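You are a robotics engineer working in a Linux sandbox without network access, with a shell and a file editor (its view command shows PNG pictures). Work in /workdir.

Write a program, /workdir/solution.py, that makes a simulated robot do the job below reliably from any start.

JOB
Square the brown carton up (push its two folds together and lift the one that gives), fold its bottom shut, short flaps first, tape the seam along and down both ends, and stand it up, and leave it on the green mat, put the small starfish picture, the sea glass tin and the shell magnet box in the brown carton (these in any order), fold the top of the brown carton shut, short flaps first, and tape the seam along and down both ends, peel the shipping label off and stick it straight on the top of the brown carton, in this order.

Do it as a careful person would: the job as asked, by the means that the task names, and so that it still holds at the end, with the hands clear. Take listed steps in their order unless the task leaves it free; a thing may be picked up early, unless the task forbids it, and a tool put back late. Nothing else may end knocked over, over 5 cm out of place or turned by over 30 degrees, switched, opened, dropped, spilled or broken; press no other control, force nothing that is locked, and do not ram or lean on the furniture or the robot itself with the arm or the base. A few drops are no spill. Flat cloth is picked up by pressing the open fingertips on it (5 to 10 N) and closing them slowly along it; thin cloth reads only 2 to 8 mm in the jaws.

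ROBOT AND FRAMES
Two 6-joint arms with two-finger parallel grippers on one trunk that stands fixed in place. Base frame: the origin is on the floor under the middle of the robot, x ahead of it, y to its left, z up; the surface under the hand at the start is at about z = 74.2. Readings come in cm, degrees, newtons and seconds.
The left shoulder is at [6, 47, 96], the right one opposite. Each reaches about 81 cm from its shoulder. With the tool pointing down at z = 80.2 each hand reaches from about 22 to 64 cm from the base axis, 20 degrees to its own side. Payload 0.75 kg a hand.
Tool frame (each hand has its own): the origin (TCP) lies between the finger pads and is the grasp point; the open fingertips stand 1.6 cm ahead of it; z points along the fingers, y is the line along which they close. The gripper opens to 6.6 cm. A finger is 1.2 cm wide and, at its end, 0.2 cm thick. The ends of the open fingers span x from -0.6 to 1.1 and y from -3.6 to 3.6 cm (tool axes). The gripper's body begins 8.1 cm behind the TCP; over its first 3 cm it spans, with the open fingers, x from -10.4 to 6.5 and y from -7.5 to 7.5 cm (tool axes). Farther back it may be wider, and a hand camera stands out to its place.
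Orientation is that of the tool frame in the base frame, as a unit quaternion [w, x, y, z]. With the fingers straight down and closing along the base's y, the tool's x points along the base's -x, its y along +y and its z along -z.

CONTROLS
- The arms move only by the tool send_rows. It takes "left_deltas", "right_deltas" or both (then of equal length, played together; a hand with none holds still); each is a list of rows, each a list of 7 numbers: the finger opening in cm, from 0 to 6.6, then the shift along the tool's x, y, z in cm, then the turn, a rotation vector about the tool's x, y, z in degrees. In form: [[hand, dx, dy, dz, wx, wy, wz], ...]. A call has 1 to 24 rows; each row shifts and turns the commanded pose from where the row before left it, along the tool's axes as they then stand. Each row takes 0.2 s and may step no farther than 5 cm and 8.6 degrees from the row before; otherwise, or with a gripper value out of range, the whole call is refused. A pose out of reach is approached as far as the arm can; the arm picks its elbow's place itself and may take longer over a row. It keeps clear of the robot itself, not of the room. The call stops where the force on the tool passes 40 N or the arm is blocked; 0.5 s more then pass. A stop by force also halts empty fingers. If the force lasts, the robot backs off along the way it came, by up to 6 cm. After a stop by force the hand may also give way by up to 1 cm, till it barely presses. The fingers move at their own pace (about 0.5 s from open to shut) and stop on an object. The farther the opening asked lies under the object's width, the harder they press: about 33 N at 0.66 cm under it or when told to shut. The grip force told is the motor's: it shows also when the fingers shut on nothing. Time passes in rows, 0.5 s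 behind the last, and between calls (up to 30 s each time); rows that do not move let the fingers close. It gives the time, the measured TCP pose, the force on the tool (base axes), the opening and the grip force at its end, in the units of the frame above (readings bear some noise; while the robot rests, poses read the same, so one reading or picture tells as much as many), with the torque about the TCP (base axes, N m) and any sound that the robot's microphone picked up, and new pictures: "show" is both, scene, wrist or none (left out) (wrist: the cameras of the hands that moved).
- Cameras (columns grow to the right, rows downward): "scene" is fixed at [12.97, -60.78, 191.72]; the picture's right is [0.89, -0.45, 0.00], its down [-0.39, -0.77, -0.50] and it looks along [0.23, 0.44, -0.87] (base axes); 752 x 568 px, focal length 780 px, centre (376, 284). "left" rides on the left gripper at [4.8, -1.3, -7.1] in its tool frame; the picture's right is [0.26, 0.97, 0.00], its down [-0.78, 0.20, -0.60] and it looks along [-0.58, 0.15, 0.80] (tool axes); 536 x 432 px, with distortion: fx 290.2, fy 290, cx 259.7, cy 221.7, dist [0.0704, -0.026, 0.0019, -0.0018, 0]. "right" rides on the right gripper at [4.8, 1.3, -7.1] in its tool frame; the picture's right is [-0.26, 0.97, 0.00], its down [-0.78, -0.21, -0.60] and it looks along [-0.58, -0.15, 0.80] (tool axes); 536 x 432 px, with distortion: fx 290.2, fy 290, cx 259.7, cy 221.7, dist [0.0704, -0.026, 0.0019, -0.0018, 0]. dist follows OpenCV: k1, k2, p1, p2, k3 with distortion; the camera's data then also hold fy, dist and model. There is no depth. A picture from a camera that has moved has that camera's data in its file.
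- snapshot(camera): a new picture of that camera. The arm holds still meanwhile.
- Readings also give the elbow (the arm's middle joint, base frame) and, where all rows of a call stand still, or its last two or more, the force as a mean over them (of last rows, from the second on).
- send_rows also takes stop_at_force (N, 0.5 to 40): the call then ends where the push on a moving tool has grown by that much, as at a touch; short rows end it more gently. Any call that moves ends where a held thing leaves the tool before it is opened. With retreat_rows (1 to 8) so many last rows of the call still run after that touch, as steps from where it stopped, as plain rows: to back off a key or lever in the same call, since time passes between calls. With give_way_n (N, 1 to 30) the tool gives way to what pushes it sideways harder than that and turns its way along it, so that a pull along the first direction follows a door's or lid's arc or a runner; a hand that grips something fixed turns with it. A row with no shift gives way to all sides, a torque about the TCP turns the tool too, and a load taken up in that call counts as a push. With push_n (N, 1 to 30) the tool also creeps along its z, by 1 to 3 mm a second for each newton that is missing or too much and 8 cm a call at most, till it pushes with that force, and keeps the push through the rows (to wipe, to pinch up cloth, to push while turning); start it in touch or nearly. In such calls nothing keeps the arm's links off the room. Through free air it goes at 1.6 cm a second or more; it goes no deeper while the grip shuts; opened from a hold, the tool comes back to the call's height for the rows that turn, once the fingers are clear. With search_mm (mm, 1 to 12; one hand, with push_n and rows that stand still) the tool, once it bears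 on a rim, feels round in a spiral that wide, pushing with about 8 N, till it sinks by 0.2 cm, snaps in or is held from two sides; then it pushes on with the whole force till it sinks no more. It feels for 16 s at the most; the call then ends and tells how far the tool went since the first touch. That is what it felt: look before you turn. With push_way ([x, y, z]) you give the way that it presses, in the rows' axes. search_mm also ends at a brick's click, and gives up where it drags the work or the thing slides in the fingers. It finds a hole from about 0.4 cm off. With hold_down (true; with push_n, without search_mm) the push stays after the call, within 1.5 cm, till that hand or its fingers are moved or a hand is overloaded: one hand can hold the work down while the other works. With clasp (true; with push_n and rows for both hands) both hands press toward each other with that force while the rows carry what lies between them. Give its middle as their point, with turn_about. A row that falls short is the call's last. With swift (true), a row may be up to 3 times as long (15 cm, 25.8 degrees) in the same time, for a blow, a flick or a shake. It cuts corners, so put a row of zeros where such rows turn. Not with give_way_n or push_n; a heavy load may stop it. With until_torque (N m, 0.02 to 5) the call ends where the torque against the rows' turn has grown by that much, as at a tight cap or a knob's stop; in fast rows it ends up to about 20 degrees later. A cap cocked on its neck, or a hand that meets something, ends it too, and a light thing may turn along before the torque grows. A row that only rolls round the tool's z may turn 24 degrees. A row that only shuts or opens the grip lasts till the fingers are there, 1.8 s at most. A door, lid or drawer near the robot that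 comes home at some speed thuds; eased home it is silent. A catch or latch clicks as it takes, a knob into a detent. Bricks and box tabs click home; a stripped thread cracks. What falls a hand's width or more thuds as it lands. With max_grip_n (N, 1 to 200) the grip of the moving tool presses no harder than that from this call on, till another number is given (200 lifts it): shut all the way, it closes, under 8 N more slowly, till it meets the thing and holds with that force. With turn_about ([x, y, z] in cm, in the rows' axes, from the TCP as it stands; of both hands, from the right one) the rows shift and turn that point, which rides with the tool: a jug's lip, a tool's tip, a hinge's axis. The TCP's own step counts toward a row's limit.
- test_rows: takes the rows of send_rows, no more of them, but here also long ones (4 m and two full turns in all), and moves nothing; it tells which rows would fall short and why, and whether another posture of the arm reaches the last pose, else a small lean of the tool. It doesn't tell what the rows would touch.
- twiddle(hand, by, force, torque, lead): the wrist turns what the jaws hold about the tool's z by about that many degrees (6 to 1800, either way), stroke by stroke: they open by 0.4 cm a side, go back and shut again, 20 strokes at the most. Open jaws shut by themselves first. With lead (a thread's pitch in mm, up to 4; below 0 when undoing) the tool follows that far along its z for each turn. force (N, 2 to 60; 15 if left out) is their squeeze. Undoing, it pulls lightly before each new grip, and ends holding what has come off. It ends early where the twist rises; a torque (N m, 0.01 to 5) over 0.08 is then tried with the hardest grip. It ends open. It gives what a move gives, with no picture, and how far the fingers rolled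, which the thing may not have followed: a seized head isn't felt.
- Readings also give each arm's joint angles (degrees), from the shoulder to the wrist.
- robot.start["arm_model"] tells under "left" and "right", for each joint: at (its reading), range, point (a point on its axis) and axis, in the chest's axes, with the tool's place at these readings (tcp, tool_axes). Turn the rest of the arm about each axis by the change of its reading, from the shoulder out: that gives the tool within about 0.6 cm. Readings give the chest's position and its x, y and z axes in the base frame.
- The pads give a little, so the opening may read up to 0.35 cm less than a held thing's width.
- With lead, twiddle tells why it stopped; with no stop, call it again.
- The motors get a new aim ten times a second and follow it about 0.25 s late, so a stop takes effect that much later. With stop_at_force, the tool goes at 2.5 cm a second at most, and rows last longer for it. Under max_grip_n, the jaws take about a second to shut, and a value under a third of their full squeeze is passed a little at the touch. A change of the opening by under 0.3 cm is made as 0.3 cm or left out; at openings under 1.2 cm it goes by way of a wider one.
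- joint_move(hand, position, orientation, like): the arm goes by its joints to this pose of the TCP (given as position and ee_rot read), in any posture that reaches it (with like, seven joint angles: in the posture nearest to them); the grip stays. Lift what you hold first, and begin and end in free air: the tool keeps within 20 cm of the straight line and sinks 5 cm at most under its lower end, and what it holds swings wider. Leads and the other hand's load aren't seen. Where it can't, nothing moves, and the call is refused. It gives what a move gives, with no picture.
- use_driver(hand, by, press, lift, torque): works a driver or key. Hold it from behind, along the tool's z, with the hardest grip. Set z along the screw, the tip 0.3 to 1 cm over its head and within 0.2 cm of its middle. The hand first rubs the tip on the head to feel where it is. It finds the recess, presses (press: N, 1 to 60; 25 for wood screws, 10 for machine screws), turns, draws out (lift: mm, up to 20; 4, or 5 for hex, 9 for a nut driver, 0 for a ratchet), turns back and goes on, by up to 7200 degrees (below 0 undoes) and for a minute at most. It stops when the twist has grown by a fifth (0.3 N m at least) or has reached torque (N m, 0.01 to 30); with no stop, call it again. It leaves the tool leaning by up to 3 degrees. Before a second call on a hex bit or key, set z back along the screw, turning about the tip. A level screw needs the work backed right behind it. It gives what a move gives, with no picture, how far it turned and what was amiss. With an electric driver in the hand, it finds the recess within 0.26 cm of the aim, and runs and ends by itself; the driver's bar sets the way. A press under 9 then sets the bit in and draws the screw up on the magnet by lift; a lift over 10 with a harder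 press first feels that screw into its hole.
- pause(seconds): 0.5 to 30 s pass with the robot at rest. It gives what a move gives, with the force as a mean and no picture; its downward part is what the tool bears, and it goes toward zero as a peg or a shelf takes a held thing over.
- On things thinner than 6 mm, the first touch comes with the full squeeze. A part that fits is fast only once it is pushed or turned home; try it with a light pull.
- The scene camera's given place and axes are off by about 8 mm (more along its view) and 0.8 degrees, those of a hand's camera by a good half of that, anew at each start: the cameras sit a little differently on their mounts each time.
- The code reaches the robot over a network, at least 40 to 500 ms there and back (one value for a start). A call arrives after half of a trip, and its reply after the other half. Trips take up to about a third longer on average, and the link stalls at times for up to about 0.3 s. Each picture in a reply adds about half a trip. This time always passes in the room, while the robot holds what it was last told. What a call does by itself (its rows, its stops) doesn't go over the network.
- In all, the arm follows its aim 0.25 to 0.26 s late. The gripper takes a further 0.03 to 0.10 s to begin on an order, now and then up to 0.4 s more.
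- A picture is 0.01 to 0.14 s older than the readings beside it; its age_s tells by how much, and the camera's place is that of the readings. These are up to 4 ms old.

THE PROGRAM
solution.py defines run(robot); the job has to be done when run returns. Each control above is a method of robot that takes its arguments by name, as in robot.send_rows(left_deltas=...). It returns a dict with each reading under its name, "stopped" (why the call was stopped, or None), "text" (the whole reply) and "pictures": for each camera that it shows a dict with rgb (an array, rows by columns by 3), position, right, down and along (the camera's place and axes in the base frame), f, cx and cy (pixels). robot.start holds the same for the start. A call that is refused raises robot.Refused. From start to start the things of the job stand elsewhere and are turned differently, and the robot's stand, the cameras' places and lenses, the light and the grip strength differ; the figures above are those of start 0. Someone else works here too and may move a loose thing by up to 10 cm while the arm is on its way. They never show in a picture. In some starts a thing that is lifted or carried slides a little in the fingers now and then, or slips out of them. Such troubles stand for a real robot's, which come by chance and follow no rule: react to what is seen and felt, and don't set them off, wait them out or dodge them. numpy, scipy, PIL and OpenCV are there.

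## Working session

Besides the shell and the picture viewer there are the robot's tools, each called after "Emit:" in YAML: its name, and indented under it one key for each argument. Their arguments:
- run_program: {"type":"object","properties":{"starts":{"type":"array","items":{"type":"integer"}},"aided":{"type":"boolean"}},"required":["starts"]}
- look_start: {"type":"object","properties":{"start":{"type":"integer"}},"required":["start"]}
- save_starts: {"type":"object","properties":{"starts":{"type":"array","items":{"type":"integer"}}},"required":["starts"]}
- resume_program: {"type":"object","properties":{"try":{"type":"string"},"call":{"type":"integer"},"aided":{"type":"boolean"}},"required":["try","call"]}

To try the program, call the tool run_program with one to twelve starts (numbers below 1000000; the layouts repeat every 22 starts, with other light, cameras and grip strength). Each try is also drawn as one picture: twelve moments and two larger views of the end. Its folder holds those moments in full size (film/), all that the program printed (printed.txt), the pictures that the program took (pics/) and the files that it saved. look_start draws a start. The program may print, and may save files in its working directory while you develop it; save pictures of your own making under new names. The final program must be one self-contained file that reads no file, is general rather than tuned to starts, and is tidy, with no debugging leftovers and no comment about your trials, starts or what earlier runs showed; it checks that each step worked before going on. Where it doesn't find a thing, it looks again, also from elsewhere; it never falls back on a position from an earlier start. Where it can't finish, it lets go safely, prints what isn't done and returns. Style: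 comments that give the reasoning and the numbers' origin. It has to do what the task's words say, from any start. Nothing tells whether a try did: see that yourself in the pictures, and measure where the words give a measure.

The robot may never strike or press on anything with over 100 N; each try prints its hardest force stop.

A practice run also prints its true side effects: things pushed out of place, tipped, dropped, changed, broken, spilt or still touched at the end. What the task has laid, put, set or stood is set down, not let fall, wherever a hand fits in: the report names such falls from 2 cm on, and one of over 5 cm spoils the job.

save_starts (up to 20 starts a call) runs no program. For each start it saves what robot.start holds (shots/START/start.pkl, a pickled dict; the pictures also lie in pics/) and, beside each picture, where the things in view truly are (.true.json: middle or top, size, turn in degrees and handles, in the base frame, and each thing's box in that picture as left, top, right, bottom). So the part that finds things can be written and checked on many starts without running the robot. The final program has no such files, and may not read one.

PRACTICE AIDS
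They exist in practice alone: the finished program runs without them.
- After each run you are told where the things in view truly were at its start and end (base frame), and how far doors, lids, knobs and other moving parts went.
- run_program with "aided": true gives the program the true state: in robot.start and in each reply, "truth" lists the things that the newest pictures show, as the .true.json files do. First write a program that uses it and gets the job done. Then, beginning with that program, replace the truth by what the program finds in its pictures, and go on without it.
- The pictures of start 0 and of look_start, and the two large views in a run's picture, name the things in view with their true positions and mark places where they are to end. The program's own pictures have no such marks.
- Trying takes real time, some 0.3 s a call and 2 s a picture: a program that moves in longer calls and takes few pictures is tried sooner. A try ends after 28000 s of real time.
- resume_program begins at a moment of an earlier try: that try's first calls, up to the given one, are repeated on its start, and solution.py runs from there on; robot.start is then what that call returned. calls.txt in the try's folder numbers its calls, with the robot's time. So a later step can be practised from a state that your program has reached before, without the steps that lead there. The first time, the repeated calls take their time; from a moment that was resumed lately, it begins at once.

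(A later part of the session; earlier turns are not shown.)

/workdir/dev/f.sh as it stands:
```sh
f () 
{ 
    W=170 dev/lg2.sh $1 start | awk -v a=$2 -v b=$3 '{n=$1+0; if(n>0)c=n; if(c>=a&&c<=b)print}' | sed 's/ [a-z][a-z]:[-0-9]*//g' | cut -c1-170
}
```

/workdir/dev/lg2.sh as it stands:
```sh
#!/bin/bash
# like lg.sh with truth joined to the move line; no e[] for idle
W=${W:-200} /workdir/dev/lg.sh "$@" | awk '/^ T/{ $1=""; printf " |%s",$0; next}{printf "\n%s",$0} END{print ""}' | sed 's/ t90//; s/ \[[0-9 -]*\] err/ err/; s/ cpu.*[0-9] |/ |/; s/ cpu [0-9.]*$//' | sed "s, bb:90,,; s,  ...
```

```bash
cd /workdir && . dev/f.sh; f 079_start37 245 345; ls runs/079_start37 runs/079_start37/film; cat runs/079_start37/printed.txt | tail -30 | cut -c1-300
```

```text
245 r[60.2 -48.6 76.4] e[0 0 -0.1] F[-3 1 -3] g2.20 | C[36.3,-13.0,86.6] y-45 G[-0.0 0.0 -0.1] tw1,-4
 in hand [0 0 0.5 4] agree 0.98 | C[36.3,-13.0,86.6] y-45 G[-0.0 0.0 -0.1] tw1,-4
248 r[60.1 -48.6 84.8] e[-0.2 0 -0.7] F[0 0 -6] g2.20 | C[36.3,-13.0,86.6] y-45 G[-0.0 -0.0 -0.1] tw1,-4
 swivel 4.8
 in hand [0 0 0.5 3.6] agree 0.94 | C[36.2,-13.1,86.6] y-45 G[-0.0 0.2 0.3] tw1,0
 swivel 4.8
258 r[53.9 -19.5 95.6] e[-0.1 0.1 0.2] F[-4 0 -4] g2.20 | C[36.2,-13.1,86.6] y-45 G[-0.1 0.1 0.3] tw1,0
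 carton [42.2 -7.3] turn -45.9 skew 90 err [0.4 0.6] turn -0.9 skew 3 agree 0.99 misfit 3513 | C[36.2,-13.1,86.6] y-45 G[-0.2 0.2 0.2] tw1,-0
261 r[52.7 -18.1 87.8] e[0.1 -0.1 0.6] F[1 0 -3] g2.20 | C[36.2,-13.1,86.6] y-45 G[-0.0 0.1 0.2] tw1,0
263 r[51.8 -17.4 86.4] e[-0.1 0 -0.8] F[4 -1 -6] g2.20 | C[36.2,-13.1,86.6] y-45 G[-0.0 0.2 0.2] tw1,-0
264 r[51.5 -17.1 86.4] e[-0.2 0.1 -0.8] F[4 0 -6] g2.20 | C[36.2,-13.1,86.6] y-45 G[0.0 0.2 0.2] tw1,0
265 r[51.3 -16.9 86.3] e[-0.2 0 -0.9] F[5 0 -7] g2.20 | C[36.2,-13.1,86.6] y-45 G[-0.0 0.1 0.3] tw1,0
266 r[51.1 -16.6 86.4] e[-0.1 0.1 -0.8] F[4 0 -6] g2.20 | C[36.2,-13.1,86.6] y-45 G[-0.0 0.1 0.2] tw1,0
267 r[50.9 -16.4 86.3] e[-0.1 0 -0.9] F[4 0 -6] g2.20 | C[36.2,-13.1,86.6] y-45 G[-0.1 0.2 0.3] tw1,-0
268 r[50.8 -16.4 86.3] e[0.1 -0.3 -0.9] F[4 -1 -6] g2.20 | C[36.2,-13.1,86.6] y-45 G[-0.1 0.1 0.3] tw1,-0
269 r[50.8 -16.4 86.4] e[0.3 -0.5 -0.8] F[6 -2 -6] g2.20 | C[36.2,-13.1,86.6] y-45 G[-0.1 0.2 0.2] tw1,-0
270 r[50.4 -16.2 86.5] e[-0.6 0.2 -0.7] F[3 -3 -6] g2.24 | C[36.2,-13.1,86.6] y-45 G[-0.1 0.4 0.2] tw5,-1
271 r[50.3 -15.7 88.1] e[-0.6 0.7 -0.4] F[1 -2 -7] g2.32 | C[36.2,-13.1,86.6] y-45 G[-0.1 0.5 0.2] tw7,-1
272 r[51.3 -17 88.5] e[-0.3 0.1 0] F[-4 0 -4] g2.28 | C[36.2,-13.1,86.6] y-45 G[0.0 0.4 0.2] tw6,-1
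 swivel 8.8
273 r[51.4 -17 87] e[-0.2 0.1 -0.2] F[-4 0 -4] g2.24 | C[36.2,-13.1,86.6] y-45 G[-0.1 0.3 0.5] tw4,2
274 r[50.5 -16 86.6] e[-0.4 0.4 -0.6] F[7 -4 -6] g2.24 | C[36.2,-13.1,86.6] y-45 G[-0.1 0.5 0.4] tw5,2
275 r[50.3 -15.7 88.2] e[-0.6 0.7 -0.3] F[2 -3 -5] g2.32 | C[36.2,-13.1,86.6] y-45 G[-0.2 0.5 0.4] tw7,2
276 r[51.2 -16.9 88.4] e[-0.4 0.2 -0.1] F[-4 0 -3] g2.24 | C[36.2,-13.1,86.6] y-45 G[-0.0 0.4 0.3] tw5,1
 swivel 0.8
277 r[51.5 -17.1 87.2] e[-0.1 0 0] F[1 1 -3] g2.24 | C[36.2,-13.1,86.6] y-45 G[0.2 0.3 -0.2] tw4,-7
278 r[50.5 -16 86.6] e[-0.4 0.4 -0.6] F[6 -3 -6] g2.28 | C[36.2,-13.1,86.6] y-45 G[0.1 0.5 -0.2] tw6,-6
279 r[50.4 -15.6 88.1] e[-0.6 0.7 -0.4] F[2 -3 -6] g2.32 | C[36.2,-13.1,86.6] y-45 G[0.2 0.6 -0.1] tw8,-6
280 r[51.4 -17 88.3] e[-0.2 0.2 -0.2] F[-4 -1 -4] g2.24 | C[36.2,-13.1,86.6] y-45 G[0.3 0.5 -0.2] tw6,-7
 swivel 12.8
281 r[51.4 -16.9 87.1] e[-0.3 0.2 -0.1] F[-4 0 -3] g2.24 | C[36.2,-13.1,86.6] y-45 G[0.1 0.4 0.6] tw4,5
282 r[50.5 -16 86.5] e[-0.4 0.3 -0.7] F[7 -3 -6] g2.28 | C[36.2,-13.1,86.6] y-45 G[0.1 0.4 0.5] tw5,4
283 r[50.2 -15.6 88.1] e[-0.7 0.8 -0.4] F[4 -3 -6] g2.32 | C[36.2,-13.1,86.6] y-45 G[0.0 0.6 0.6] tw8,4
284 r[53.7 -19.4 94.5] e[-0.3 0.2 -0.9] F[0 -1 -7] g2.24 | C[36.2,-13.1,86.6] y-45 G[0.3 0.2 0.4] tw4,2
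290 r[60 -45.5 76.9] e[0.4 0 0.6] F[2 0 -4] g2.20 | C[36.2,-13.1,86.6] y-45 G[0.5 0.1 0.1] tw0,-1
291 r[42 -42.9 75.4] e[0.2 0.2 0.3] F[1 0 -1] g4.98 | C[36.2,-13.1,86.6] y-45
292 r[40.5 -44.3 82.1] e[0.1 0.2 0.3] F[2 0 -1] g4.98
 spot tape gun 0.98 [45.5 -41.1] 6 err [-0.2 0.1] 1
 spot tape gun 0.84 [45.5 -41.2] 5 err [-0.2 0] 0
299 r[42.3 -43.9 80.8] e[-0.2 0.1 -0.1] F[-3 0 0] g4.98
302 r[42.9 -43.9 80.6] e[0.4 0 0.3] F[0 0 1] g4.98
303 r[42.9 -43.7 80] e[0.5 0 0.3] F[1 0 1] g4.98
304 r[42.8 -43.7 79.3] e[0.3 -0.1 0.2] F[1 0 2] g4.98
305 r[42.8 -43.6 78.8] e[0.3 0 0.2] F[1 -1 1] g4.98
306 r[42.7 -43.5 78.2] e[0.3 -0.1 0.3] F[0 0 1] g4.98
307 r[42.8 -43.4 77.6] e[0.3 -0.1 0.2] F[1 0 2] g4.98
308 r[42.7 -43.2 77] e[0.3 0 0.2] F[0 0 1] g4.98
309 r[42.7 -43 76.5] e[0.3 0.1 0.3] F[1 0 2] g4.98
310 r[42.7 -42.9 75.9] e[0.3 0 0.3] F[1 -1 2] g4.98
311 r[42.7 -43 75.3] e[0.3 -0.1 0.2] F[1 0 1] g4.98
313 r[42.4 -42.8 75] e[0 0.1 -0.1] F[1 -1 7] g2.28
 swivel 0.0
314 r[60.9 -48 76.3] e[0.1 0 -0.2] F[-3 1 -1] g2.20 | C[36.2,-13.2,86.6] y-45 G[-0.1 0.0 -0.1] tw1,-4
 in hand [-0.1 0.1 0.6 4] agree 0.98 | C[36.2,-13.2,86.6] y-45 G[-0.1 -0.0 -0.1] tw0,-3
317 r[60.7 -48.1 84.6] e[-0.2 -0.1 -0.9] F[0 0 -7] g2.20 | C[36.2,-13.2,86.6] y-45 G[-0.1 -0.0 -0.1] tw0,-4
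 swivel 4.8
 in hand [-0.1 0.1 0.6 3.7] agree 0.94 | C[36.2,-13.2,86.6] y-45 G[-0.1 0.1 0.3] tw0,0
 swivel 4.8
324 r[53.8 -19.8 95.8] e[-0.2 -0.2 0.4] F[-4 0 -3] g2.20 | C[36.2,-13.2,86.6] y-45 G[-0.1 0.1 0.2] tw1,0
 carton [42.1 -7.5] turn -45.6 skew 90 err [0.3 0.6] turn -0.6 skew 3 agree 0.99 misfit 3503 | C[36.2,-13.2,86.6] y-45 G[-0.1 0.2 0.2] tw1,-0
327 r[52.6 -18.4 87.8] e[0 -0.3 0.6] F[1 0 -2] g2.20 | C[36.2,-13.2,86.6] y-45 G[-0.1 0.1 0.2] tw1,-0
331 r[52.2 -17.6 86.7] e[0.2 -0.1 -0.5] F[4 0 -6] g2.20 | C[36.2,-13.2,86.6] y-45 G[-0.1 0.1 0.2] tw1,0
332 r[51.9 -17.3 86.7] e[0.2 -0.1 -0.5] F[4 0 -6] g2.20 | C[36.2,-13.2,86.6] y-45 G[-0.1 0.1 0.2] tw0,0
333 r[51.6 -17.1 86.6] e[0.2 -0.1 -0.6] F[4 1 -5] g2.20 | C[36.2,-13.2,86.6] y-45 G[-0.1 0.1 0.2] tw1,-0
334 r[51.4 -16.9 86.6] e[0.2 -0.1 -0.6] F[4 0 -7] g2.20
335 r[51.2 -16.6 86.7] e[0.2 -0.1 -0.5] F[4 0 -6] g2.20 | C[36.2,-13.2,86.6] y-45 G[-0.2 0.1 0.2] tw1,-0
336 r[51 -16.5 86.6] e[0.3 -0.2 -0.6] F[5 -1 -7] g2.20 | C[36.2,-13.2,86.6] y-45 G[-0.0 0.1 0.2] tw1,0
337 r[50.9 -16.4 86.6] e[0.4 -0.3 -0.6] F[6 -2 -7] g2.20 | C[36.2,-13.2,86.6] y-45 G[-0.2 0.2 0.2] tw2,0
338 r[50.9 -16.5 86.7] e[0.6 -0.7 -0.5] F[5 -2 -6] g2.20 | C[36.2,-13.2,86.6] y-45 G[-0.1 0.1 0.2] tw2,-0
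339 r[50.5 -16.1 86.8] e[-0.2 0.2 -0.4] F[3 -4 -5] g2.24 | C[36.2,-13.2,86.6] y-45 G[-0.2 0.3 0.2] tw4,-1
340 r[50.3 -15.6 88.2] e[-0.4 0.7 -0.3] F[2 -3 -6] g2.32 | C[36.2,-13.2,86.6] y-45 G[-0.2 0.5 0.2] tw7,-1
341 r[51.4 -16.9 88.6] e[-0.1 0.1 0.1] F[-4 0 -3] g2.28 | C[36.2,-13.2,86.6] y-45 G[-0.1 0.4 0.2] tw5,-1
 swivel 8.8
342 r[51.5 -17 87.3] e[0.1 0 0.1] F[-4 0 -4] g2.24 | C[36.2,-13.2,86.6] y-45 G[-0.0 0.4 0.4] tw5,2
343 r[50.6 -16 86.9] e[-0.1 0.3 -0.3] F[7 -4 -6] g2.24 | C[36.2,-13.2,86.6] y-45 G[-0.1 0.3 0.3] tw5,2
344 r[50.3 -15.7 88.5] e[-0.4 0.6 0] F[2 -2 -8] g2.32 | C[36.2,-13.2,86.6] y-45 G[-0.2 0.5 0.4] tw7,2
345 r[51.3 -16.9 88.7] e[-0.1 0.1 0.2] F[-4 -1 -3] g2.24 | C[36.2,-13.2,86.6] y-45 G[-0.0 0.4 0.4] tw5,1
 swivel 0.8
runs/079_start37:
calls.txt
ck_0.pkl
ck_120.pkl
ck_140.pkl
ck_185.pkl
ck_61.pkl
ck_76.pkl
film
film.png
log.txt
looks.pkl
pics
printed.txt
solution.py

runs/079_start37/film:
00_0s.png
01_71s.png
02_150s.png
03_302s.png
04_489s.png
05_635s.png
06_845s.png
07_1020s.png
08_1174s.png
09_1373s.png
10_1485s.png
11_1613s.png
Trouble on the way to fold: the tape could not be got to stick.
Trouble on the way to fold: the tape could not be got to stick.
Trouble on the way to fold: the path is out of the right arm's range.
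```

```bash
cd /workdir && . dev/f.sh; f 079_start40 255 305
```

```text
255 r[63.9 -44.5 84.8] e[-0.1 0 -0.7] F[0 1 -6] g2.18 | C[33.8,-12.1,86.6] y-49 G[0.2 -0.1 -0.2] tw1,-5
 swivel 4.8
 in hand [0.1 0.1 0.6 2.7] agree 0.94 | C[33.8,-12.1,86.6] y-49 G[0.0 0.3 0.2] tw0,-0
 swivel 4.8
263 r[50.7 -20 95.6] e[-0.1 0.1 0.2] F[-4 -1 -3] g2.18 | C[33.8,-12.2,86.6] y-49 G[0.1 0.4 0.3] tw0,-1
 carton [39.8 -7.0] turn -49.7 skew 90 err [0.1 0.4] turn -0.8 skew 2 agree 0.99 misfit 3605 | C[33.8,-12.2,86.6] y-49 G[0.0 0.4 0.2] tw0,-1
266 r[49.4 -18.5 87.5] e[0.1 -0.1 0.3] F[1 1 -4] g2.18 | C[33.8,-12.2,86.6] y-49 G[0.1 0.3 0.3] tw1,-1
268 r[48.9 -17.7 86.8] e[0 0.1 -0.4] F[4 0 -6] g2.18 | C[33.8,-12.2,86.6] y-49 G[0.1 0.2 0.2] tw0,-1
269 r[48.6 -17.4 86.8] e[0 0.1 -0.4] F[4 0 -6] g2.18 | C[33.8,-12.2,86.6] y-49 G[0.0 0.3 0.2] tw0,-1
270 r[48.3 -17.1 86.6] e[-0.1 0.1 -0.6] F[3 0 -6] g2.18 | C[33.8,-12.2,86.6] y-49 G[0.1 0.3 0.2] tw0,-1
271 r[48.2 -17 86.7] e[0.1 0 -0.5] F[3 1 -6] g2.18 | C[33.8,-12.2,86.6] y-49 G[0.2 0.3 0.2] tw0,-1
272 r[48 -16.6 86.7] e[0.1 0.1 -0.5] F[4 0 -6] g2.18 | C[33.8,-12.2,86.6] y-49 G[0.1 0.3 0.3] tw0,-1
273 r[47.9 -16.5 86.7] e[0.2 -0.1 -0.5] F[3 0 -7] g2.18 | C[33.8,-12.2,86.6] y-49 G[0.0 0.3 0.2] tw0,-1
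274 r[47.9 -16.5 86.7] e[0.4 -0.4 -0.5] F[5 -2 -6] g2.18 | C[33.8,-12.2,86.6] y-49 G[0.1 0.3 0.2] tw1,-1
275 r[47.8 -16.5 86.7] e[-0.1 0.1 -0.5] F[4 -4 -5] g2.20 | C[33.8,-12.2,86.6] y-49 G[0.0 0.3 0.2] tw1,-1
276 !! heard:rip
276 r[47.5 -16.1 88.5] e[-0.4 0.5 0] F[3 -3 -7] g2.25 | C[33.8,-12.2,86.6] y-49 G[-0.0 0.6 0.2] tw5,-2
277 r[47.5 -16.1 88.5] e[-0.4 0.5 0] F[3 -2 -7] g2.25 | C[33.8,-12.2,86.6] y-49 G[0.0 0.6 0.2] tw5,-2
278 !! heard:rip
278 r[47.7 -16.2 91.5] e[-0.2 0.4 0.4] F[0 -4 -3] g2.25 | C[33.8,-12.2,86.6] y-49 G[-0.0 0.5 0.2] tw4,-2
279 r[47.7 -16.1 92] e[-0.2 0.5 0.1] F[2 -3 -7] g2.25 | C[33.8,-12.2,86.6] y-49 G[-0.0 0.6 0.2] tw4,-2
280 r[48 -16.6 94.5] e[-0.1 0.4 0.3] F[0 0 -6] g2.25 | C[33.8,-12.2,86.6] y-49 G[0.0 0.6 0.2] tw4,-2
281 r[46.6 -14.8 94.2] e[0 0.3 0] F[3 1 -5] g2.20 | C[33.8,-12.2,86.6] y-49 G[0.3 0.4 0.1] tw2,-2
282 r[46.5 -14.8 94.2] e[-0.1 0.3 -0.1] F[4 1 -6] g2.20 | C[33.8,-12.2,86.6] y-49 G[0.3 0.3 0.1] tw2,-2
283 !! heard:rip
283 r[46.2 -14.7 93] e[0.2 -0.2 0.2] F[2 -1 6] g2.18 | C[33.8,-12.2,86.6] y-49 G[0.3 0.1 0.2] tw-0,-2
284 !! heard:rip
284 r[42 -9.8 92.9] e[-0.7 0.6 0.1] F[3 0 1] g2.18 | C[33.7,-12.2,86.6] y-49 G[0.2 0.2 0.3] tw0,0
285 r[42 -10 92.7] e[-0.6 0.5 0] F[2 2 2] g2.21 | C[33.7,-12.2,86.6] y-49 G[0.2 0.2 0.3] tw-1,-0
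286 !! heard:rip,rip
286 r[39.1 -6.6 92.7] e[-0.7 0.5 -0.1] F[2 0 1] g2.21 | C[33.7,-12.2,86.6] y-49 G[0.3 0.1 0.3] tw-2,0
287 r[39.1 -6.7 92.6] e[-0.7 0.4 -0.2] F[0 0 0] g2.23 | C[33.7,-12.2,86.6] y-49 G[0.2 0.1 0.3] tw-2,-0
288 l[35.2 -1.2 92.4] e[0 0 -0.2] F[1 0 -2] g6.59 | C[33.8,-12.2,86.6] y-49 G[0.1 0.1 0.2] tw-2,-1
289 l[32.7 1.7 98.5] e[0.1 -0.1 -0.1] F[2 -4 0] g6.59 | C[33.8,-12.1,86.6] y-49 G[0.1 0.1 0.2] tw-2,-1
290 l[43.9 -3.5 95.7] e[-0.1 0 0.3] F[-3 3 -1] g2.48 | C[33.8,-12.1,86.6] y-49 G[-0.0 0.2 0.3] tw-1,-1
292 l[43.9 -3.7 92] e[-0.1 -0.2 0.2] F[1 0 2] g0.00
293 l[43.8 -3.8 91.9] e[-0.2 -0.3 0.1] F[3 -2 21] g0.00 | C[33.8,-12.1,86.6] y-49 G[0.0 0.1 0.4] tw-1,-0
 carton [39.8 -7.2] turn -50.3 skew 90 err [0.0 0.2] turn -1.3 skew 2 agree 0.98 misfit 5038 | C[33.8,-12.1,86.6] y-49 G[0.0 0.1 0.4] tw-1,-0
296 r[39.3 -6.9 92.6] e[-0.5 0.3 0] F[2 2 2] g2.23 | C[33.8,-12.1,86.6] y-49 G[0.2 0.1 0.3] tw-2,-1
297 !! heard:rip,rip
297 r[35.8 -2.8 92.6] e[-0.8 0.6 0] F[-1 -3 3] g2.23 | C[33.8,-12.1,86.6] y-49 G[0.2 -0.0 0.3] tw-2,-0
298 r[36.1 -2.8 92.5] e[-0.5 0.6 -0.1] F[0 -2 3] g2.25 | C[33.9,-12.0,86.6] y-49 G[0.3 -0.0 0.5] tw-3,1
299 !! heard:rip,rip
299 r[33.4 0.3 92.6] e[-0.5 0.4 0.4] F[1 -2 8] g2.25 | C[33.9,-12.0,86.6] y-49 G[0.2 -0.1 0.4] tw-4,1
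300 r[32.1 1.4 92.3] e[-0.8 0.3 -0.3] F[0 -3 4] g2.23 | C[33.9,-12.0,86.6] y-49 G[0.1 0.0 0.4] tw-1,1
301 !! heard:rip
301 r[31.3 2 91.1] e[-0.7 -0.2 -1] F[-1 -4 -3] g2.18 | C[33.9,-12.0,86.6] y-49 G[0.0 0.1 0.4] tw0,1
302 r[30.6 2.9 90.3] e[-0.4 -0.5 -0.5] F[0 -4 -4] g2.18 | C[34.0,-12.0,86.6] y-49 G[0.1 0.0 0.3] tw0,1
305 r[31.7 2.6 90.3] e[0.2 -0.1 -0.5] F[0 4 -6] g2.18 | C[34.0,-12.0,86.6] y-49 G[0.0 -0.1 0.3] tw-0,1
```

```bash
cd /workdir && . dev/f.sh; f 079_start29 272 292; echo; f 079_start29 430 490; head -3 runs/079_start37/calls.txt | cut -c1-300
```

```text
272 r[50.1 -17.4 86.4] e[-0.1 -0.1 -0.8] F[4 -1 -7] g2.18 | C[35.6,-12.2,86.6] y-49 G[-0.0 0.1 0.2] tw-0,-1
273 r[49.8 -17.1 86.4] e[-0.1 -0.1 -0.8] F[4 0 -6] g2.18 | C[35.6,-12.2,86.6] y-49 G[-0.1 0.0 0.1] tw0,-1
274 r[49.7 -16.9 86.3] e[0 -0.1 -0.9] F[3 0 -7] g2.18 | C[35.6,-12.2,86.6] y-49 G[-0.1 0.0 0.2] tw0,-1
275 r[49.8 -16.9 86.3] e[0.3 -0.3 -0.9] F[4 -2 -7] g2.18 | C[35.6,-12.2,86.6] y-49 G[-0.1 -0.0 0.2] tw-0,-1
276 r[49.7 -16.8 86.3] e[0.4 -0.6 -0.9] F[6 -1 -6] g2.18
277 r[49.2 -16.7 86.4] e[-0.5 0.1 -0.8] F[4 -4 -6] g2.24 | C[35.6,-12.2,86.6] y-49 G[-0.1 0.2 0.1] tw3,-2
278 r[49.3 -16.3 88.2] e[-0.4 0.5 -0.3] F[2 -3 -7] g2.28 | C[35.6,-12.2,86.6] y-49 G[-0.2 0.3 0.1] tw5,-2
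279 r[50.3 -17.5 88.4] e[-0.1 0.1 -0.1] F[-4 0 -3] g2.28 | C[35.6,-12.2,86.6] y-49 G[-0.1 0.3 0.2] tw5,-1
 swivel 8.8
280 r[50.2 -17.5 87] e[-0.2 0.1 -0.2] F[-3 -1 -4] g2.28 | C[35.6,-12.2,86.6] y-49 G[-0.2 0.3 0.4] tw5,2
281 r[49.1 -16.3 86.6] e[-0.6 0.5 -0.6] F[5 -3 -6] g2.28 | C[35.6,-12.3,86.6] y-49 G[-0.2 0.3 0.4] tw5,3
282 r[49.1 -16.3 88.2] e[-0.6 0.6 -0.3] F[2 -3 -8] g2.30 | C[35.6,-12.3,86.6] y-49 G[-0.2 0.3 0.4] tw5,2
283 r[50.2 -17.5 88.4] e[-0.2 0.1 -0.1] F[-3 1 -4] g2.30 | C[35.6,-12.3,86.6] y-49 G[-0.3 0.2 0.3] tw5,2
 swivel 0.8
284 r[50.4 -17.6 87.1] e[0.1 0 -0.1] F[1 0 -2] g2.30 | C[35.6,-12.3,86.6] y-49 G[-0.1 0.3 -0.1] tw5,-6
285 r[49.1 -16.3 86.6] e[-0.6 0.5 -0.6] F[5 -2 -6] g2.30
286 r[49.1 -16.2 88] e[-0.6 0.6 -0.5] F[3 -1 -8] g2.30 | C[35.6,-12.3,86.6] y-49 G[-0.1 0.3 -0.1] tw6,-5
287 r[50.3 -17.6 88.3] e[0 0 -0.2] F[-3 0 -2] g2.30 | C[35.6,-12.3,86.6] y-49 G[-0.1 0.3 -0.2] tw6,-5
 swivel 12.8
288 r[50.2 -17.5 86.8] e[-0.1 0 -0.4] F[0 0 -6] g2.30 | C[35.6,-12.3,86.6] y-49 G[-0.3 0.3 0.6] tw5,6
289 r[49 -16.2 86.5] e[-0.7 0.6 -0.7] F[5 -2 -7] g2.28 | C[35.6,-12.3,86.6] y-49 G[-0.3 0.4 0.6] tw5,5
290 r[49.1 -16.2 88.3] e[-0.6 0.7 -0.2] F[2 -2 -7] g2.28 | C[35.6,-12.3,86.6] y-49 G[-0.3 0.4 0.6] tw6,6
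291 r[52.4 -20.3 94.5] e[-0.3 0.1 -0.9] F[1 0 -7] g2.18 | C[35.6,-12.3,86.6] y-49 G[-0.1 0.0 0.5] tw1,3

430 r[50.3 -17.4 86.8] e[0.1 -0.1 -0.4] F[4 -1 -6] g2.18 | C[35.6,-12.4,86.6] y-49 G[-0.2 0.0 0.1] tw0,-1
431 r[50 -17.1 86.8] e[0.1 -0.1 -0.4] F[5 0 -7] g2.18 | C[35.6,-12.4,86.6] y-49 G[-0.3 -0.0 0.1] tw-0,-1
432 r[49.8 -16.8 86.9] e[0 -0.1 -0.3] F[3 0 -7] g2.18 | C[35.6,-12.4,86.6] y-49 G[-0.2 -0.0 0.1] tw-0,-1
433 r[49.8 -16.8 86.8] e[0.3 -0.3 -0.4] F[4 -2 -6] g2.18 | C[35.6,-12.4,86.6] y-49 G[-0.2 -0.0 0.1] tw-0,-0
434 r[49.8 -16.8 86.8] e[0.5 -0.6 -0.4] F[5 -2 -6] g2.18 | C[35.6,-12.4,86.6] y-49 G[-0.2 -0.0 0.1] tw0,-1
435 !! heard:rip
435 r[49.4 -16.7 86.8] e[-0.3 0 -0.4] F[3 -2 -7] g2.20 | C[35.6,-12.4,86.6] y-49 G[-0.2 0.1 0.1] tw2,-1
436 r[49.5 -16.2 88.5] e[-0.2 0.5 0] F[2 -2 -8] g2.26 | C[35.6,-12.4,86.6] y-49 G[-0.3 0.2 0.1] tw4,-1
437 r[49.3 -16.3 88.5] e[-0.4 0.4 0] F[3 -1 -6] g2.26
438 !! heard:rip
438 r[49.5 -16.3 91.8] e[-0.2 0.4 0.7] F[0 -3 -4] g2.26 | C[35.6,-12.4,86.6] y-49 G[-0.3 0.2 0.1] tw5,-1
439 r[49.5 -16.3 92.3] e[-0.2 0.4 0.4] F[3 -2 -7] g2.26 | C[35.6,-12.4,86.6] y-49 G[-0.3 0.2 0.1] tw4,-1
440 r[50.1 -16.9 94.5] e[0 0.2 0.2] F[0 0 -6] g2.26 | C[35.6,-12.4,86.6] y-49 G[-0.2 0.2 0.1] tw4,-1
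441 r[48.4 -15.1 94.3] e[0 0.1 0.1] F[4 0 -5] g2.18 | C[35.6,-12.4,86.6] y-49 G[-0.1 0.1 -0.0] tw1,-3
442 r[48.4 -15 94.3] e[0 0.2 0.1] F[4 2 -6] g2.18 | C[35.6,-12.4,86.6] y-49 G[-0.1 0.0 0.0] tw1,-3
443 !! heard:rip
443 r[48.1 -14.9 92.7] e[0 -0.1 -0.1] F[0 -1 2] g2.18 | C[35.6,-12.4,86.6] y-49 G[-0.1 0.1 0.0] tw1,-3
444 !! heard:rip,rip
444 r[44.3 -10.7 92.6] e[-0.4 0.2 -0.1] F[5 0 0] g2.18 | C[35.6,-12.4,86.6] y-49 G[-0.1 0.1 0.1] tw0,-2
445 r[44.3 -10.7 92.6] e[-0.3 0.1 -0.2] F[2 2 0] g2.18 | C[35.6,-12.4,86.6] y-49 G[-0.0 0.1 0.2] tw-0,-1
446 !! heard:rip,rip
446 r[41.1 -7.1 92.5] e[-0.6 0.3 -0.3] F[3 1 0] g2.18 | C[35.6,-12.4,86.6] y-49 G[-0.1 -0.1 0.1] tw-1,-1
447 r[41.2 -7.3 92.4] e[-0.5 0.1 -0.3] F[2 3 0] g2.20 | C[35.6,-12.4,86.6] y-49 G[-0.1 -0.1 0.2] tw-1,-1
448 l[37.1 -1.3 92.4] e[-0.2 0 -0.2] F[1 0 -2] g6.58 | C[35.7,-12.3,86.6] y-49 G[-0.1 0.1 0.2] tw-1,-1
449 l[34.8 1.8 98.5] e[0 0 -0.1] F[2 -3 0] g6.58 | C[35.7,-12.3,86.6] y-49 G[-0.1 0.1 0.2] tw-1,-1
450 l[45.9 -3.6 95.4] e[0 0.2 0] F[-3 4 -1] g2.08 | C[35.7,-12.3,86.6] y-49 G[-0.2 0.0 0.2] tw-1,-1
451 l[46 -3.7 92.1] e[0.1 0.2 0.3] F[2 0 2] g0.00 | C[35.7,-12.3,86.6] y-49 G[-0.2 0.0 0.2] tw-0,-1
452 l[45.9 -3.7 92] e[0 0.1 0.2] F[4 -4 19] g0.00 | C[35.7,-12.3,86.6] y-49 G[-0.2 0.0 0.3] tw-0,-1
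 carton [41.8 -7.4] turn -49.7 skew 90 err [0.2 0.1] turn -0.2 skew 2 agree 0.93 misfit 3159 | C[35.7,-12.3,86.6] y-49 G[-0.2 0.0 0.3] tw-0,-1
455 !! heard:rip
455 r[41.6 -7.5 92.4] e[-0.2 -0.1 0] F[0 -1 4] g2.20 | C[35.7,-12.3,86.6] y-49 G[-0.1 -0.0 0.2] tw-1,-1
456 !! heard:rip,rip
456 r[37.9 -3.3 92.2] e[-0.7 0.3 -0.3] F[0 -3 -1] g2.24 | C[35.7,-12.2,86.6] y-49 G[-0.1 -0.1 0.2] tw-3,-1
457 r[38.1 -3.4 92.2] e[-0.6 0.2 -0.2] F[-2 -1 1] g2.24 | C[35.7,-12.2,86.6] y-49 G[-0.1 -0.0 0.2] tw-2,-0
458 !! heard:rip,rip
458 r[35.3 0.1 92.3] e[-0.6 0.5 0.2] F[-1 -2 3] g2.24 | C[35.7,-12.2,86.6] y-49 G[-0.2 -0.1 0.3] tw-2,0
459 r[33.9 1.2 91.9] e[-1 0.3 -0.5] F[0 -3 -1] g2.20 | C[35.7,-12.2,86.6] y-49 G[-0.3 0.0 0.3] tw-0,0
460 !! heard:rip
460 r[33.2 2.1 91] e[-0.7 0.2 -0.9] F[-1 -4 -5] g2.18 | C[35.7,-12.2,86.6] y-49 G[-0.3 0.1 0.3] tw0,0
461 r[32.9 2.9 90.8] e[0 -0.2 0] F[0 -4 -4] g2.18 | C[35.7,-12.2,86.6] y-49 G[-0.1 0.1 0.3] tw-0,1
464 r[33.6 2.4 89.9] e[0.1 -0.1 -0.9] F[0 5 -6] g2.18 | C[35.7,-12.2,86.6] y-49 G[-0.2 0.1 0.3] tw-0,1
465 r[33.7 2.3 89.9] e[0 0 -0.9] F[0 4 -6] g2.18 | C[35.7,-12.2,86.6] y-49 G[-0.1 0.1 0.2] tw-0,1
466 r[33.8 2.2 89.9] e[-0.2 0.3 -0.9] F[-1 6 -5] g2.18 | C[35.7,-12.2,86.6] y-49 G[-0.1 0.1 0.3] tw0,1
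467 r[33.8 2.2 89.9] e[-0.4 0.5 -0.9] F[-2 7 -4] g2.18 | C[35.7,-12.2,86.6] y-49 G[-0.2 0.0 0.3] tw0,1
468 r[34.1 1.9 90.4] e[0.5 -0.3 -0.2] F[-3 0 -4] g2.24 | C[35.7,-12.2,86.6] y-49 G[-0.1 -0.0 0.3] tw-2,2
469 r[34.2 1.8 86.3] e[0.5 -0.5 -0.4] F[-3 2 -2] g2.24 | C[35.7,-12.2,86.6] y-49 G[-0.1 -0.2 0.2] tw-3,2
470 r[33.2 2.9 86.6] e[0.2 -0.1 -0.1] F[0 -4 -3] g2.24 | C[35.7,-12.2,86.6] y-49 G[-0.0 -0.2 0.3] tw-3,1
 swivel 13.1
471 r[33.1 2.9 89.8] e[0.1 -0.1 -0.8] F[0 1 -6] g2.24 | C[35.7,-12.2,86.6] y-49 G[-0.1 -0.2 0.6] tw-3,5
472 !! heard:rip
472 r[34.2 1.8 89.9] e[0.6 -0.5 -0.7] F[-1 7 -5] g2.26 | C[35.7,-12.2,86.6] y-49 G[-0.2 -0.1 0.6] tw-3,5
473 r[34.2 1.7 86.2] e[0.5 -0.5 -0.5] F[-3 3 -1] g2.26 | C[35.7,-12.2,86.6] y-49 G[-0.2 -0.1 0.5] tw-4,6
474 r[33.3 2.9 85.7] e[0.2 -0.2 -0.9] F[0 5 -5] g2.26 | C[35.7,-12.2,86.6] y-49 G[-0.2 -0.2 0.5] tw-4,5
475 r[29.6 7 86.1] e[0.1 -0.2 -0.8] F[0 4 -5] g2.24 | C[35.7,-12.2,86.6] y-49 G[-0.1 -0.1 0.3] tw-2,2
476 !! heard:snap
476 r[28.1 9 86.6] e[0.2 -0.1 -0.9] F[1 4 -6] g2.20 | C[35.7,-12.2,86.6] y-49 G[-0.1 0.0 0.3] tw-1,0
477 l[45.9 -3.6 92.5] e[0 0.2 -0.1] F[-1 1 -1] g0.00 | C[35.7,-12.1,86.6] y-48 G[-0.1 0.0 0.3] tw-1,1
478 l[44.8 3.1 98] e[0.1 0.1 -0.4] F[5 -4 0] g0.00 r[31.3 5.2 97.3] e[0.2 -0.1 -1.1] F[1 2 -5] g2.20 | C[35.7,-12.1,86.6] y-48 G[-0.1 0.0 0.2] tw-0,0
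 in hand [0.1 0 0.6 12.2] agree 0.94 | C[35.7,-12.1,86.6] y-48 G[-0.1 0.1 0.1] tw1,-1
 swivel 14.2
486 !! heard:thud
486 STOP stopped in row 22 (right hand):the held thing left the tool; the commanded pose is now the measured one
487 r[56 -42 113.3] e[0 0 0] F[-2 1 0] g4.96 | C[35.7,-12.1,86.6] y-48
 spot tape gun none 0.00
 spot tape gun 0.89 [65.4 -24.8] 96 err [0.1 -0.1] 1
TROUBLE close_end _tape tape_up bring_gun_home approach travel Trouble the path is out of the right arms range
1 0.9 s joint_move
2 1.7 s joint_move
3 5.8 s send_rows
```

```bash
cd /workdir && cat dev/ck.py dev/mk.sh dev/y2.py | head -120; grep -n "def \|class " dev/dry.py; sed -n 1,200p dev/dry.py
```

```text
exec(open('/workdir/dev/v.py').read())
exec(open('/workdir/dev/harness.py').read())
def load(run,call=None):
    f=sorted(glob.glob(f'/workdir/runs/{run}*/ck_{call or "*"}.pkl'),key=lambda s:int(s.split('_')[-1][:-4]))[-1]
    c=pickle.load(open(f,'rb')); cls=[v for v in globals().values() if isinstance(v,type) and issubclass(v,Mover)]; j=object.__new__(max(cls,key=lambda c:len(c.__mro__))); j.__dict__.update(unflat(c[4],{})); j.tr=c[3]; return j
def layout(n):
    j=load('053',321); j.robot=None; T={}
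    for f in glob.glob(f'/workdir/shots/{n}/pics/*.true.json'): T.update({t['name']:t for t in json.load(open(f))['things']})
    for a in j.arms: a.adjust(np.zeros(16))
    j.mat=level_pose(*T['green mat']['top'][:2],0); j.places={GUN:level_pose(*json.load(open('/workdir/dev/guns.json'))[str(n)])}
    for k in ITEMS+(LABEL,):
        t=T.get(TRUE.get(k.name,k.name))
        if t: j.places[k]=level_pose(*t['centre'][:2],t['yaw']+90*(k is LABEL))
    return j
def looks(run):
    """[(call, camera, View, state, truth)] of a run."""
    d=glob.glob(f'/workdir/runs/{run}')[0]; out=[]; f=open(d+'/looks.pkl','rb'); cnt={}
    files={c:sorted(glob.glob(d+f'/pics/*_{c}.png'),key=lambda s:int(os.path.basename(s).split('_')[0])) for c in('scene','left','right')}
    for c in files: files[c]=[x for x in files[c] if not os.path.basename(x).startswith('000_')]
    while True:
        try: n,cam,P,clear,st,arms,tr=pickle.load(f)
        except EOFError: break
        k=cnt[cam]=cnt.get(cam,-1)+1
        def make(fn=files[cam][k],P=P,clear=clear):
            v=View(pic(fn)); v.pose=P; v.clear=np.unpackbits(clear)[:v.clear.size].reshape(v.clear.shape).astype(np.float32); v.file=fn; return v
        out.append((n,cam,make,unflat(st,{}),tr))
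    return out
def at(run,step):
    for f in glob.glob(f'/workdir/runs/{run}/ck_*'):
        if pickle.load(open(f,'rb'))[2]==step: return load(run,f.split('_')[-1][:-4])
print=builtins.print
#!/bin/bash
cd /workdir; cat src/[a-y]_*.py dev/harness.py "$@" > solution.py; python3 -m py_compile solution.py
def run(robot):
    j=begin(robot,Closing,'046'); L,R=j.arms
    j.slide_flat_carton()
    def trial(dz,force,keep):
        paths=j.reach_for_carton(j.squaring_paths,0)
        paths[R]=[shifted(P,dz*Z) if k in(2,3,4,5,6) else P for k,P in enumerate(paths[R])]
        along=j.carton.frame[:3,0]*force; out=[]
        def run(a,b,step,**o):
            j.robot.quiet=True; j.go({arm:p[a:b+1] for arm,p in paths.items()},step,show='scene',**o)
            if a>3: out.append('%.0f (z%.1f F%.0f)'%(j.robot.tr['left wall']['now'],place(R.read,TIP)[2],-R.force@unit(along)*-1))
        run(1,1,1); j.settle(L,R); run(2,2,0.4,push={L:-4*Z}); j.settle(R); run(3,3,0.4)
        j.press({L:along-4*Z,R:-along}); z0=place(R.read,TIP)[2]
        run(4,4,0.4); run(5,5,0.5,push={L:along*keep-3*Z,R:-along*keep}); run(6,6,0.7,push={L:along*keep/2-2*Z,R:-along*keep/2})
        log('TRIAL',dz,force,keep,'z0 %.2f'%z0,*out)
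        j.go({a:p[5:2:-1] for a,p in paths.items()},0.7,push={L:0*Z,R:0*Z}); j.go({a:p[2::-1] for a,p in paths.items()},1)
    try:
        for t in ((0,22,0.55),(-0.35,22,0.55),(-0.6,22,0.55),(0,22,0.9),(-0.35,22,0.9),(0.25,22,0.9),(-0.35,15,0.9),(-0.35,28,0.7)): trial(*t)
    except Exception: log(traceback.format_exc()[-600:])
5:def go(n):
8:    class Fake:
10:        def __init__(s): s.start=pickle.load(open(f'/workdir/shots/{n}/start.pkl','rb')); s.start['truth']=[]; s.rows=0; s.ck()
11:        def ck(s):
15:        def __getattr__(s,name):
16:            def f(**k):
25:    def begin_(*a,**k): J.append(begin(*a,**k)); return J[0]
27:    def find_mat(s):
30:    def calib(s,w):
37:    def find_carton(s,guess=None,*a,**k):
46:    def spot(s,view,kind,*a):
50:    class V:
52:        def search(s,kind,*a): return spot(J[0],s,kind)[0][:3,3],1
57:    def play(s,tracks,*a,**k):
# dry run of solution.py: perception replaced by expectations. usage: dry.py start [start...]
import runpy,pickle,sys,os,json,glob,time,numpy as np
os.makedirs('/tmp/dry'+sys.argv[1],exist_ok=True); os.chdir('/tmp/dry'+sys.argv[1])
S=runpy.run_path('/workdir/tmp/solution.py'); g=S['run'].__globals__; globals().update({k:v for k,v in g.items() if not k.startswith('__')})
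def go(n):
    open('log.txt','w'); T={}
    for f in glob.glob(f'/workdir/shots/{n}/pics/*.true.json'): T.update({t['name']:t for t in json.load(open(f))['things']})
    class Fake:
        Refused=KeyError
        def __init__(s): s.start=pickle.load(open(f'/workdir/shots/{n}/start.pkl','rb')); s.start['truth']=[]; s.rows=0; s.ck()
        def ck(s):
            if 'CKP' in os.environ:
                c=pickle.load(open(glob.glob('/workdir/runs/%s*/ck_%s.pkl'%tuple(os.environ['CKP'].split(',')))[0],'rb')); s.start['time_s']=c[1]
                for a in('left','right'): s.start[a+'_joint angles']=np.insert(c[4][a]['motors'],2,0)
        def __getattr__(s,name):
            def f(**k):
                o=dict(s.start); o['text']=''; o['truth']=[]; o['stopped']=None; j=J[0]
                s.rows+=len(k.get('left_deltas',k.get('right_deltas',[]))); o['time_s']=s.rows*0.2+j.robot.n*0.8
                for a in j.arms:
                    M=a.aim; x,y,z,w=Rotation.from_matrix(M[:3,:3]).as_quat()
                    o[a.name+'_position']=M[:3,3]; o[a.name+'_ee_rot']=[w,x,y,z]; o[a.name+'_joint angles']=np.insert(a.q-a.zero,2,0); o[a.name+'_gripper_width']=max(a.grip,W.get(a.name,0.3))
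                return o
            return f
    J=[]; W={}
    def begin_(*a,**k): J.append(begin(*a,**k)); return J[0]
    g['begin']=begin_
    def find_mat(s):
        t=T['brown carton inside']; c=vec(*t['top'])+rot(Z,t['yaw'])@vec(7.5,4.24,0); s.carton=Carton('lying',c[0],c[1],t['yaw'],2); s.mat=level_pose(*T['green mat']['top'][:2],0); s.park(*s.arms)
    np.random.seed(n+100*int(os.environ.get('SEED',0)))
    def calib(s,w):
        for a in s.arms:
            if w==5: e=np.random.normal(size=16)*ARM_DOUBT*float(os.environ.get('J',1)); a.adjust(e); a.q=a.q+e[:6]
            s.park(s.other(a))
            if 'v' in os.environ.get('DRY',''):
                for q,_ in zip(s.grid_views(a),range(3)): s.travel(a,q)
        s.park(*s.arms)
    def find_carton(s,guess=None,*a,**k):
        s.carton=guess or s.carton
        st=[f.name for f in __import__('traceback').extract_stack()]
        if not any(n in st for n in('reach_for_carton','tape_seam','fold_shut')) or 'fold_long_flaps' in st and not getattr(s.carton,'j',0):
            if 'fold_long_flaps' in st and s.jit: return 0
            s.jit='fold_long_flaps' in st
            d=np.random.uniform(-1,1,4)*(1,1,3.5,0)*float(os.environ.get('J',1)); s.carton=s.carton.changed(d); return 2*s.jit
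        return 0
    Sight.jit=False
    def spot(s,view,kind,*a):
        t=T.get(TRUE.get(kind.name,kind.name)) or ((lambda p:{'centre':p[:2],'yaw':p[2]})(json.load(open('/workdir/dev/guns.json'))[str(n)]) if kind is GUN else {'centre':[30,45],'yaw':0})
        view.score=1; W['left']={TIN:5.3,MAGNETS:4.9,PICTURE:5.1}.get(kind,0.3) if s.carton.stance=='on bottom' else 0.3; W['right']=2.1 if kind is GUN else 0.3
        return level_pose(*t['centre'][:2],t['yaw']+90*(kind is LABEL)),1
    class V:
        score=1
        def search(s,kind,*a): return spot(J[0],s,kind)[0][:3,3],1
    Sight.bare_mat=lambda s,v:0
    Sight.find_mat=find_mat; Sight.calibrate=calib; Sight.find_carton=find_carton; Sight.spot=spot; Sight.look=lambda s,a=None:V()
    for f in glob.glob('/workdir/dev/dry_*.py'): exec(open(f).read(),{**globals(),**locals()})
    least={}; TW=[]
    def play(s,tracks,*a,**k):
        import traceback
        st=[f.name for f in traceback.extract_stack() if f.filename.endswith('solution.py') and f.name not in('g','h','run','steps','<lambda>','attempt','_tape','close_end')]
        if 'travel' in st and s.right in tracks and s.right.weight:
            R=s.right.frames(np.array(tracks[s.right]))[-1][1]; tw=np.abs(np.cross(s.right.balance,R[:,2])[:,1]*4).max(); TW.append(round(tw))
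        if 'travel' not in st:
            st=st[1:] if st[0]=='tape_up' else st
            for arm,Q in tracks.items():
                Q=np.array(Q); m=min((Q-arm.zero-LOW).min(),(HIGH-Q+arm.zero).min(),min(5*arm.ik(arm.fk(q))[1] for q in Q)); w=arm.weight; arm.weight=0; c=arm.clearance(Q,s.things(),fingers=False).min(); arm.weight=w; kk=('.'.join(x[:12] for x in st[:int(os.environ.get('D',1))]),arm.name[0]); least[kk]=np.minimum(least.get(kk,(99,99,99)),(m,c,np.abs(Q[:,4]).min()))
                if m<float(os.environ.get('V',-9)): mm=np.minimum(Q-arm.zero-LOW,HIGH-Q+arm.zero).min(1); print('   ',n,s.carton.stance,'.'.join(st),arm.name,'%.0f'%m,np.round(Q[mm.argmin()]),np.round(s.carton.turn))
        return PLAY(s,tracks,*a,**k)
    Mover.play=play; t0=time.time()
    S['run'](Fake()); L=open('log.txt').read()
    print(n,'%.0fs cpu'%(time.time()-t0),[l for l in L.split('\n') if l.startswith('==')][-1],'tw',*TW,' '.join('%s.%s:%.0f/%.1f/s%.0f'%(*k,*v) for k,v in least.items() if v[0]<float(os.environ.get('M',6)) or v[1]<float(os.environ.get('C',1)) or v[2]<10))
    for l in L.split('\n'):
        if l.startswith(('TROUBLE','GAVE')): builtins.print('    ',l[:200])
    if 'File "' in L: print(L[L.index('  File "'):][-700:])
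PLAY=Mover.play
for n in sys.argv[1:]: go(int(n))
```

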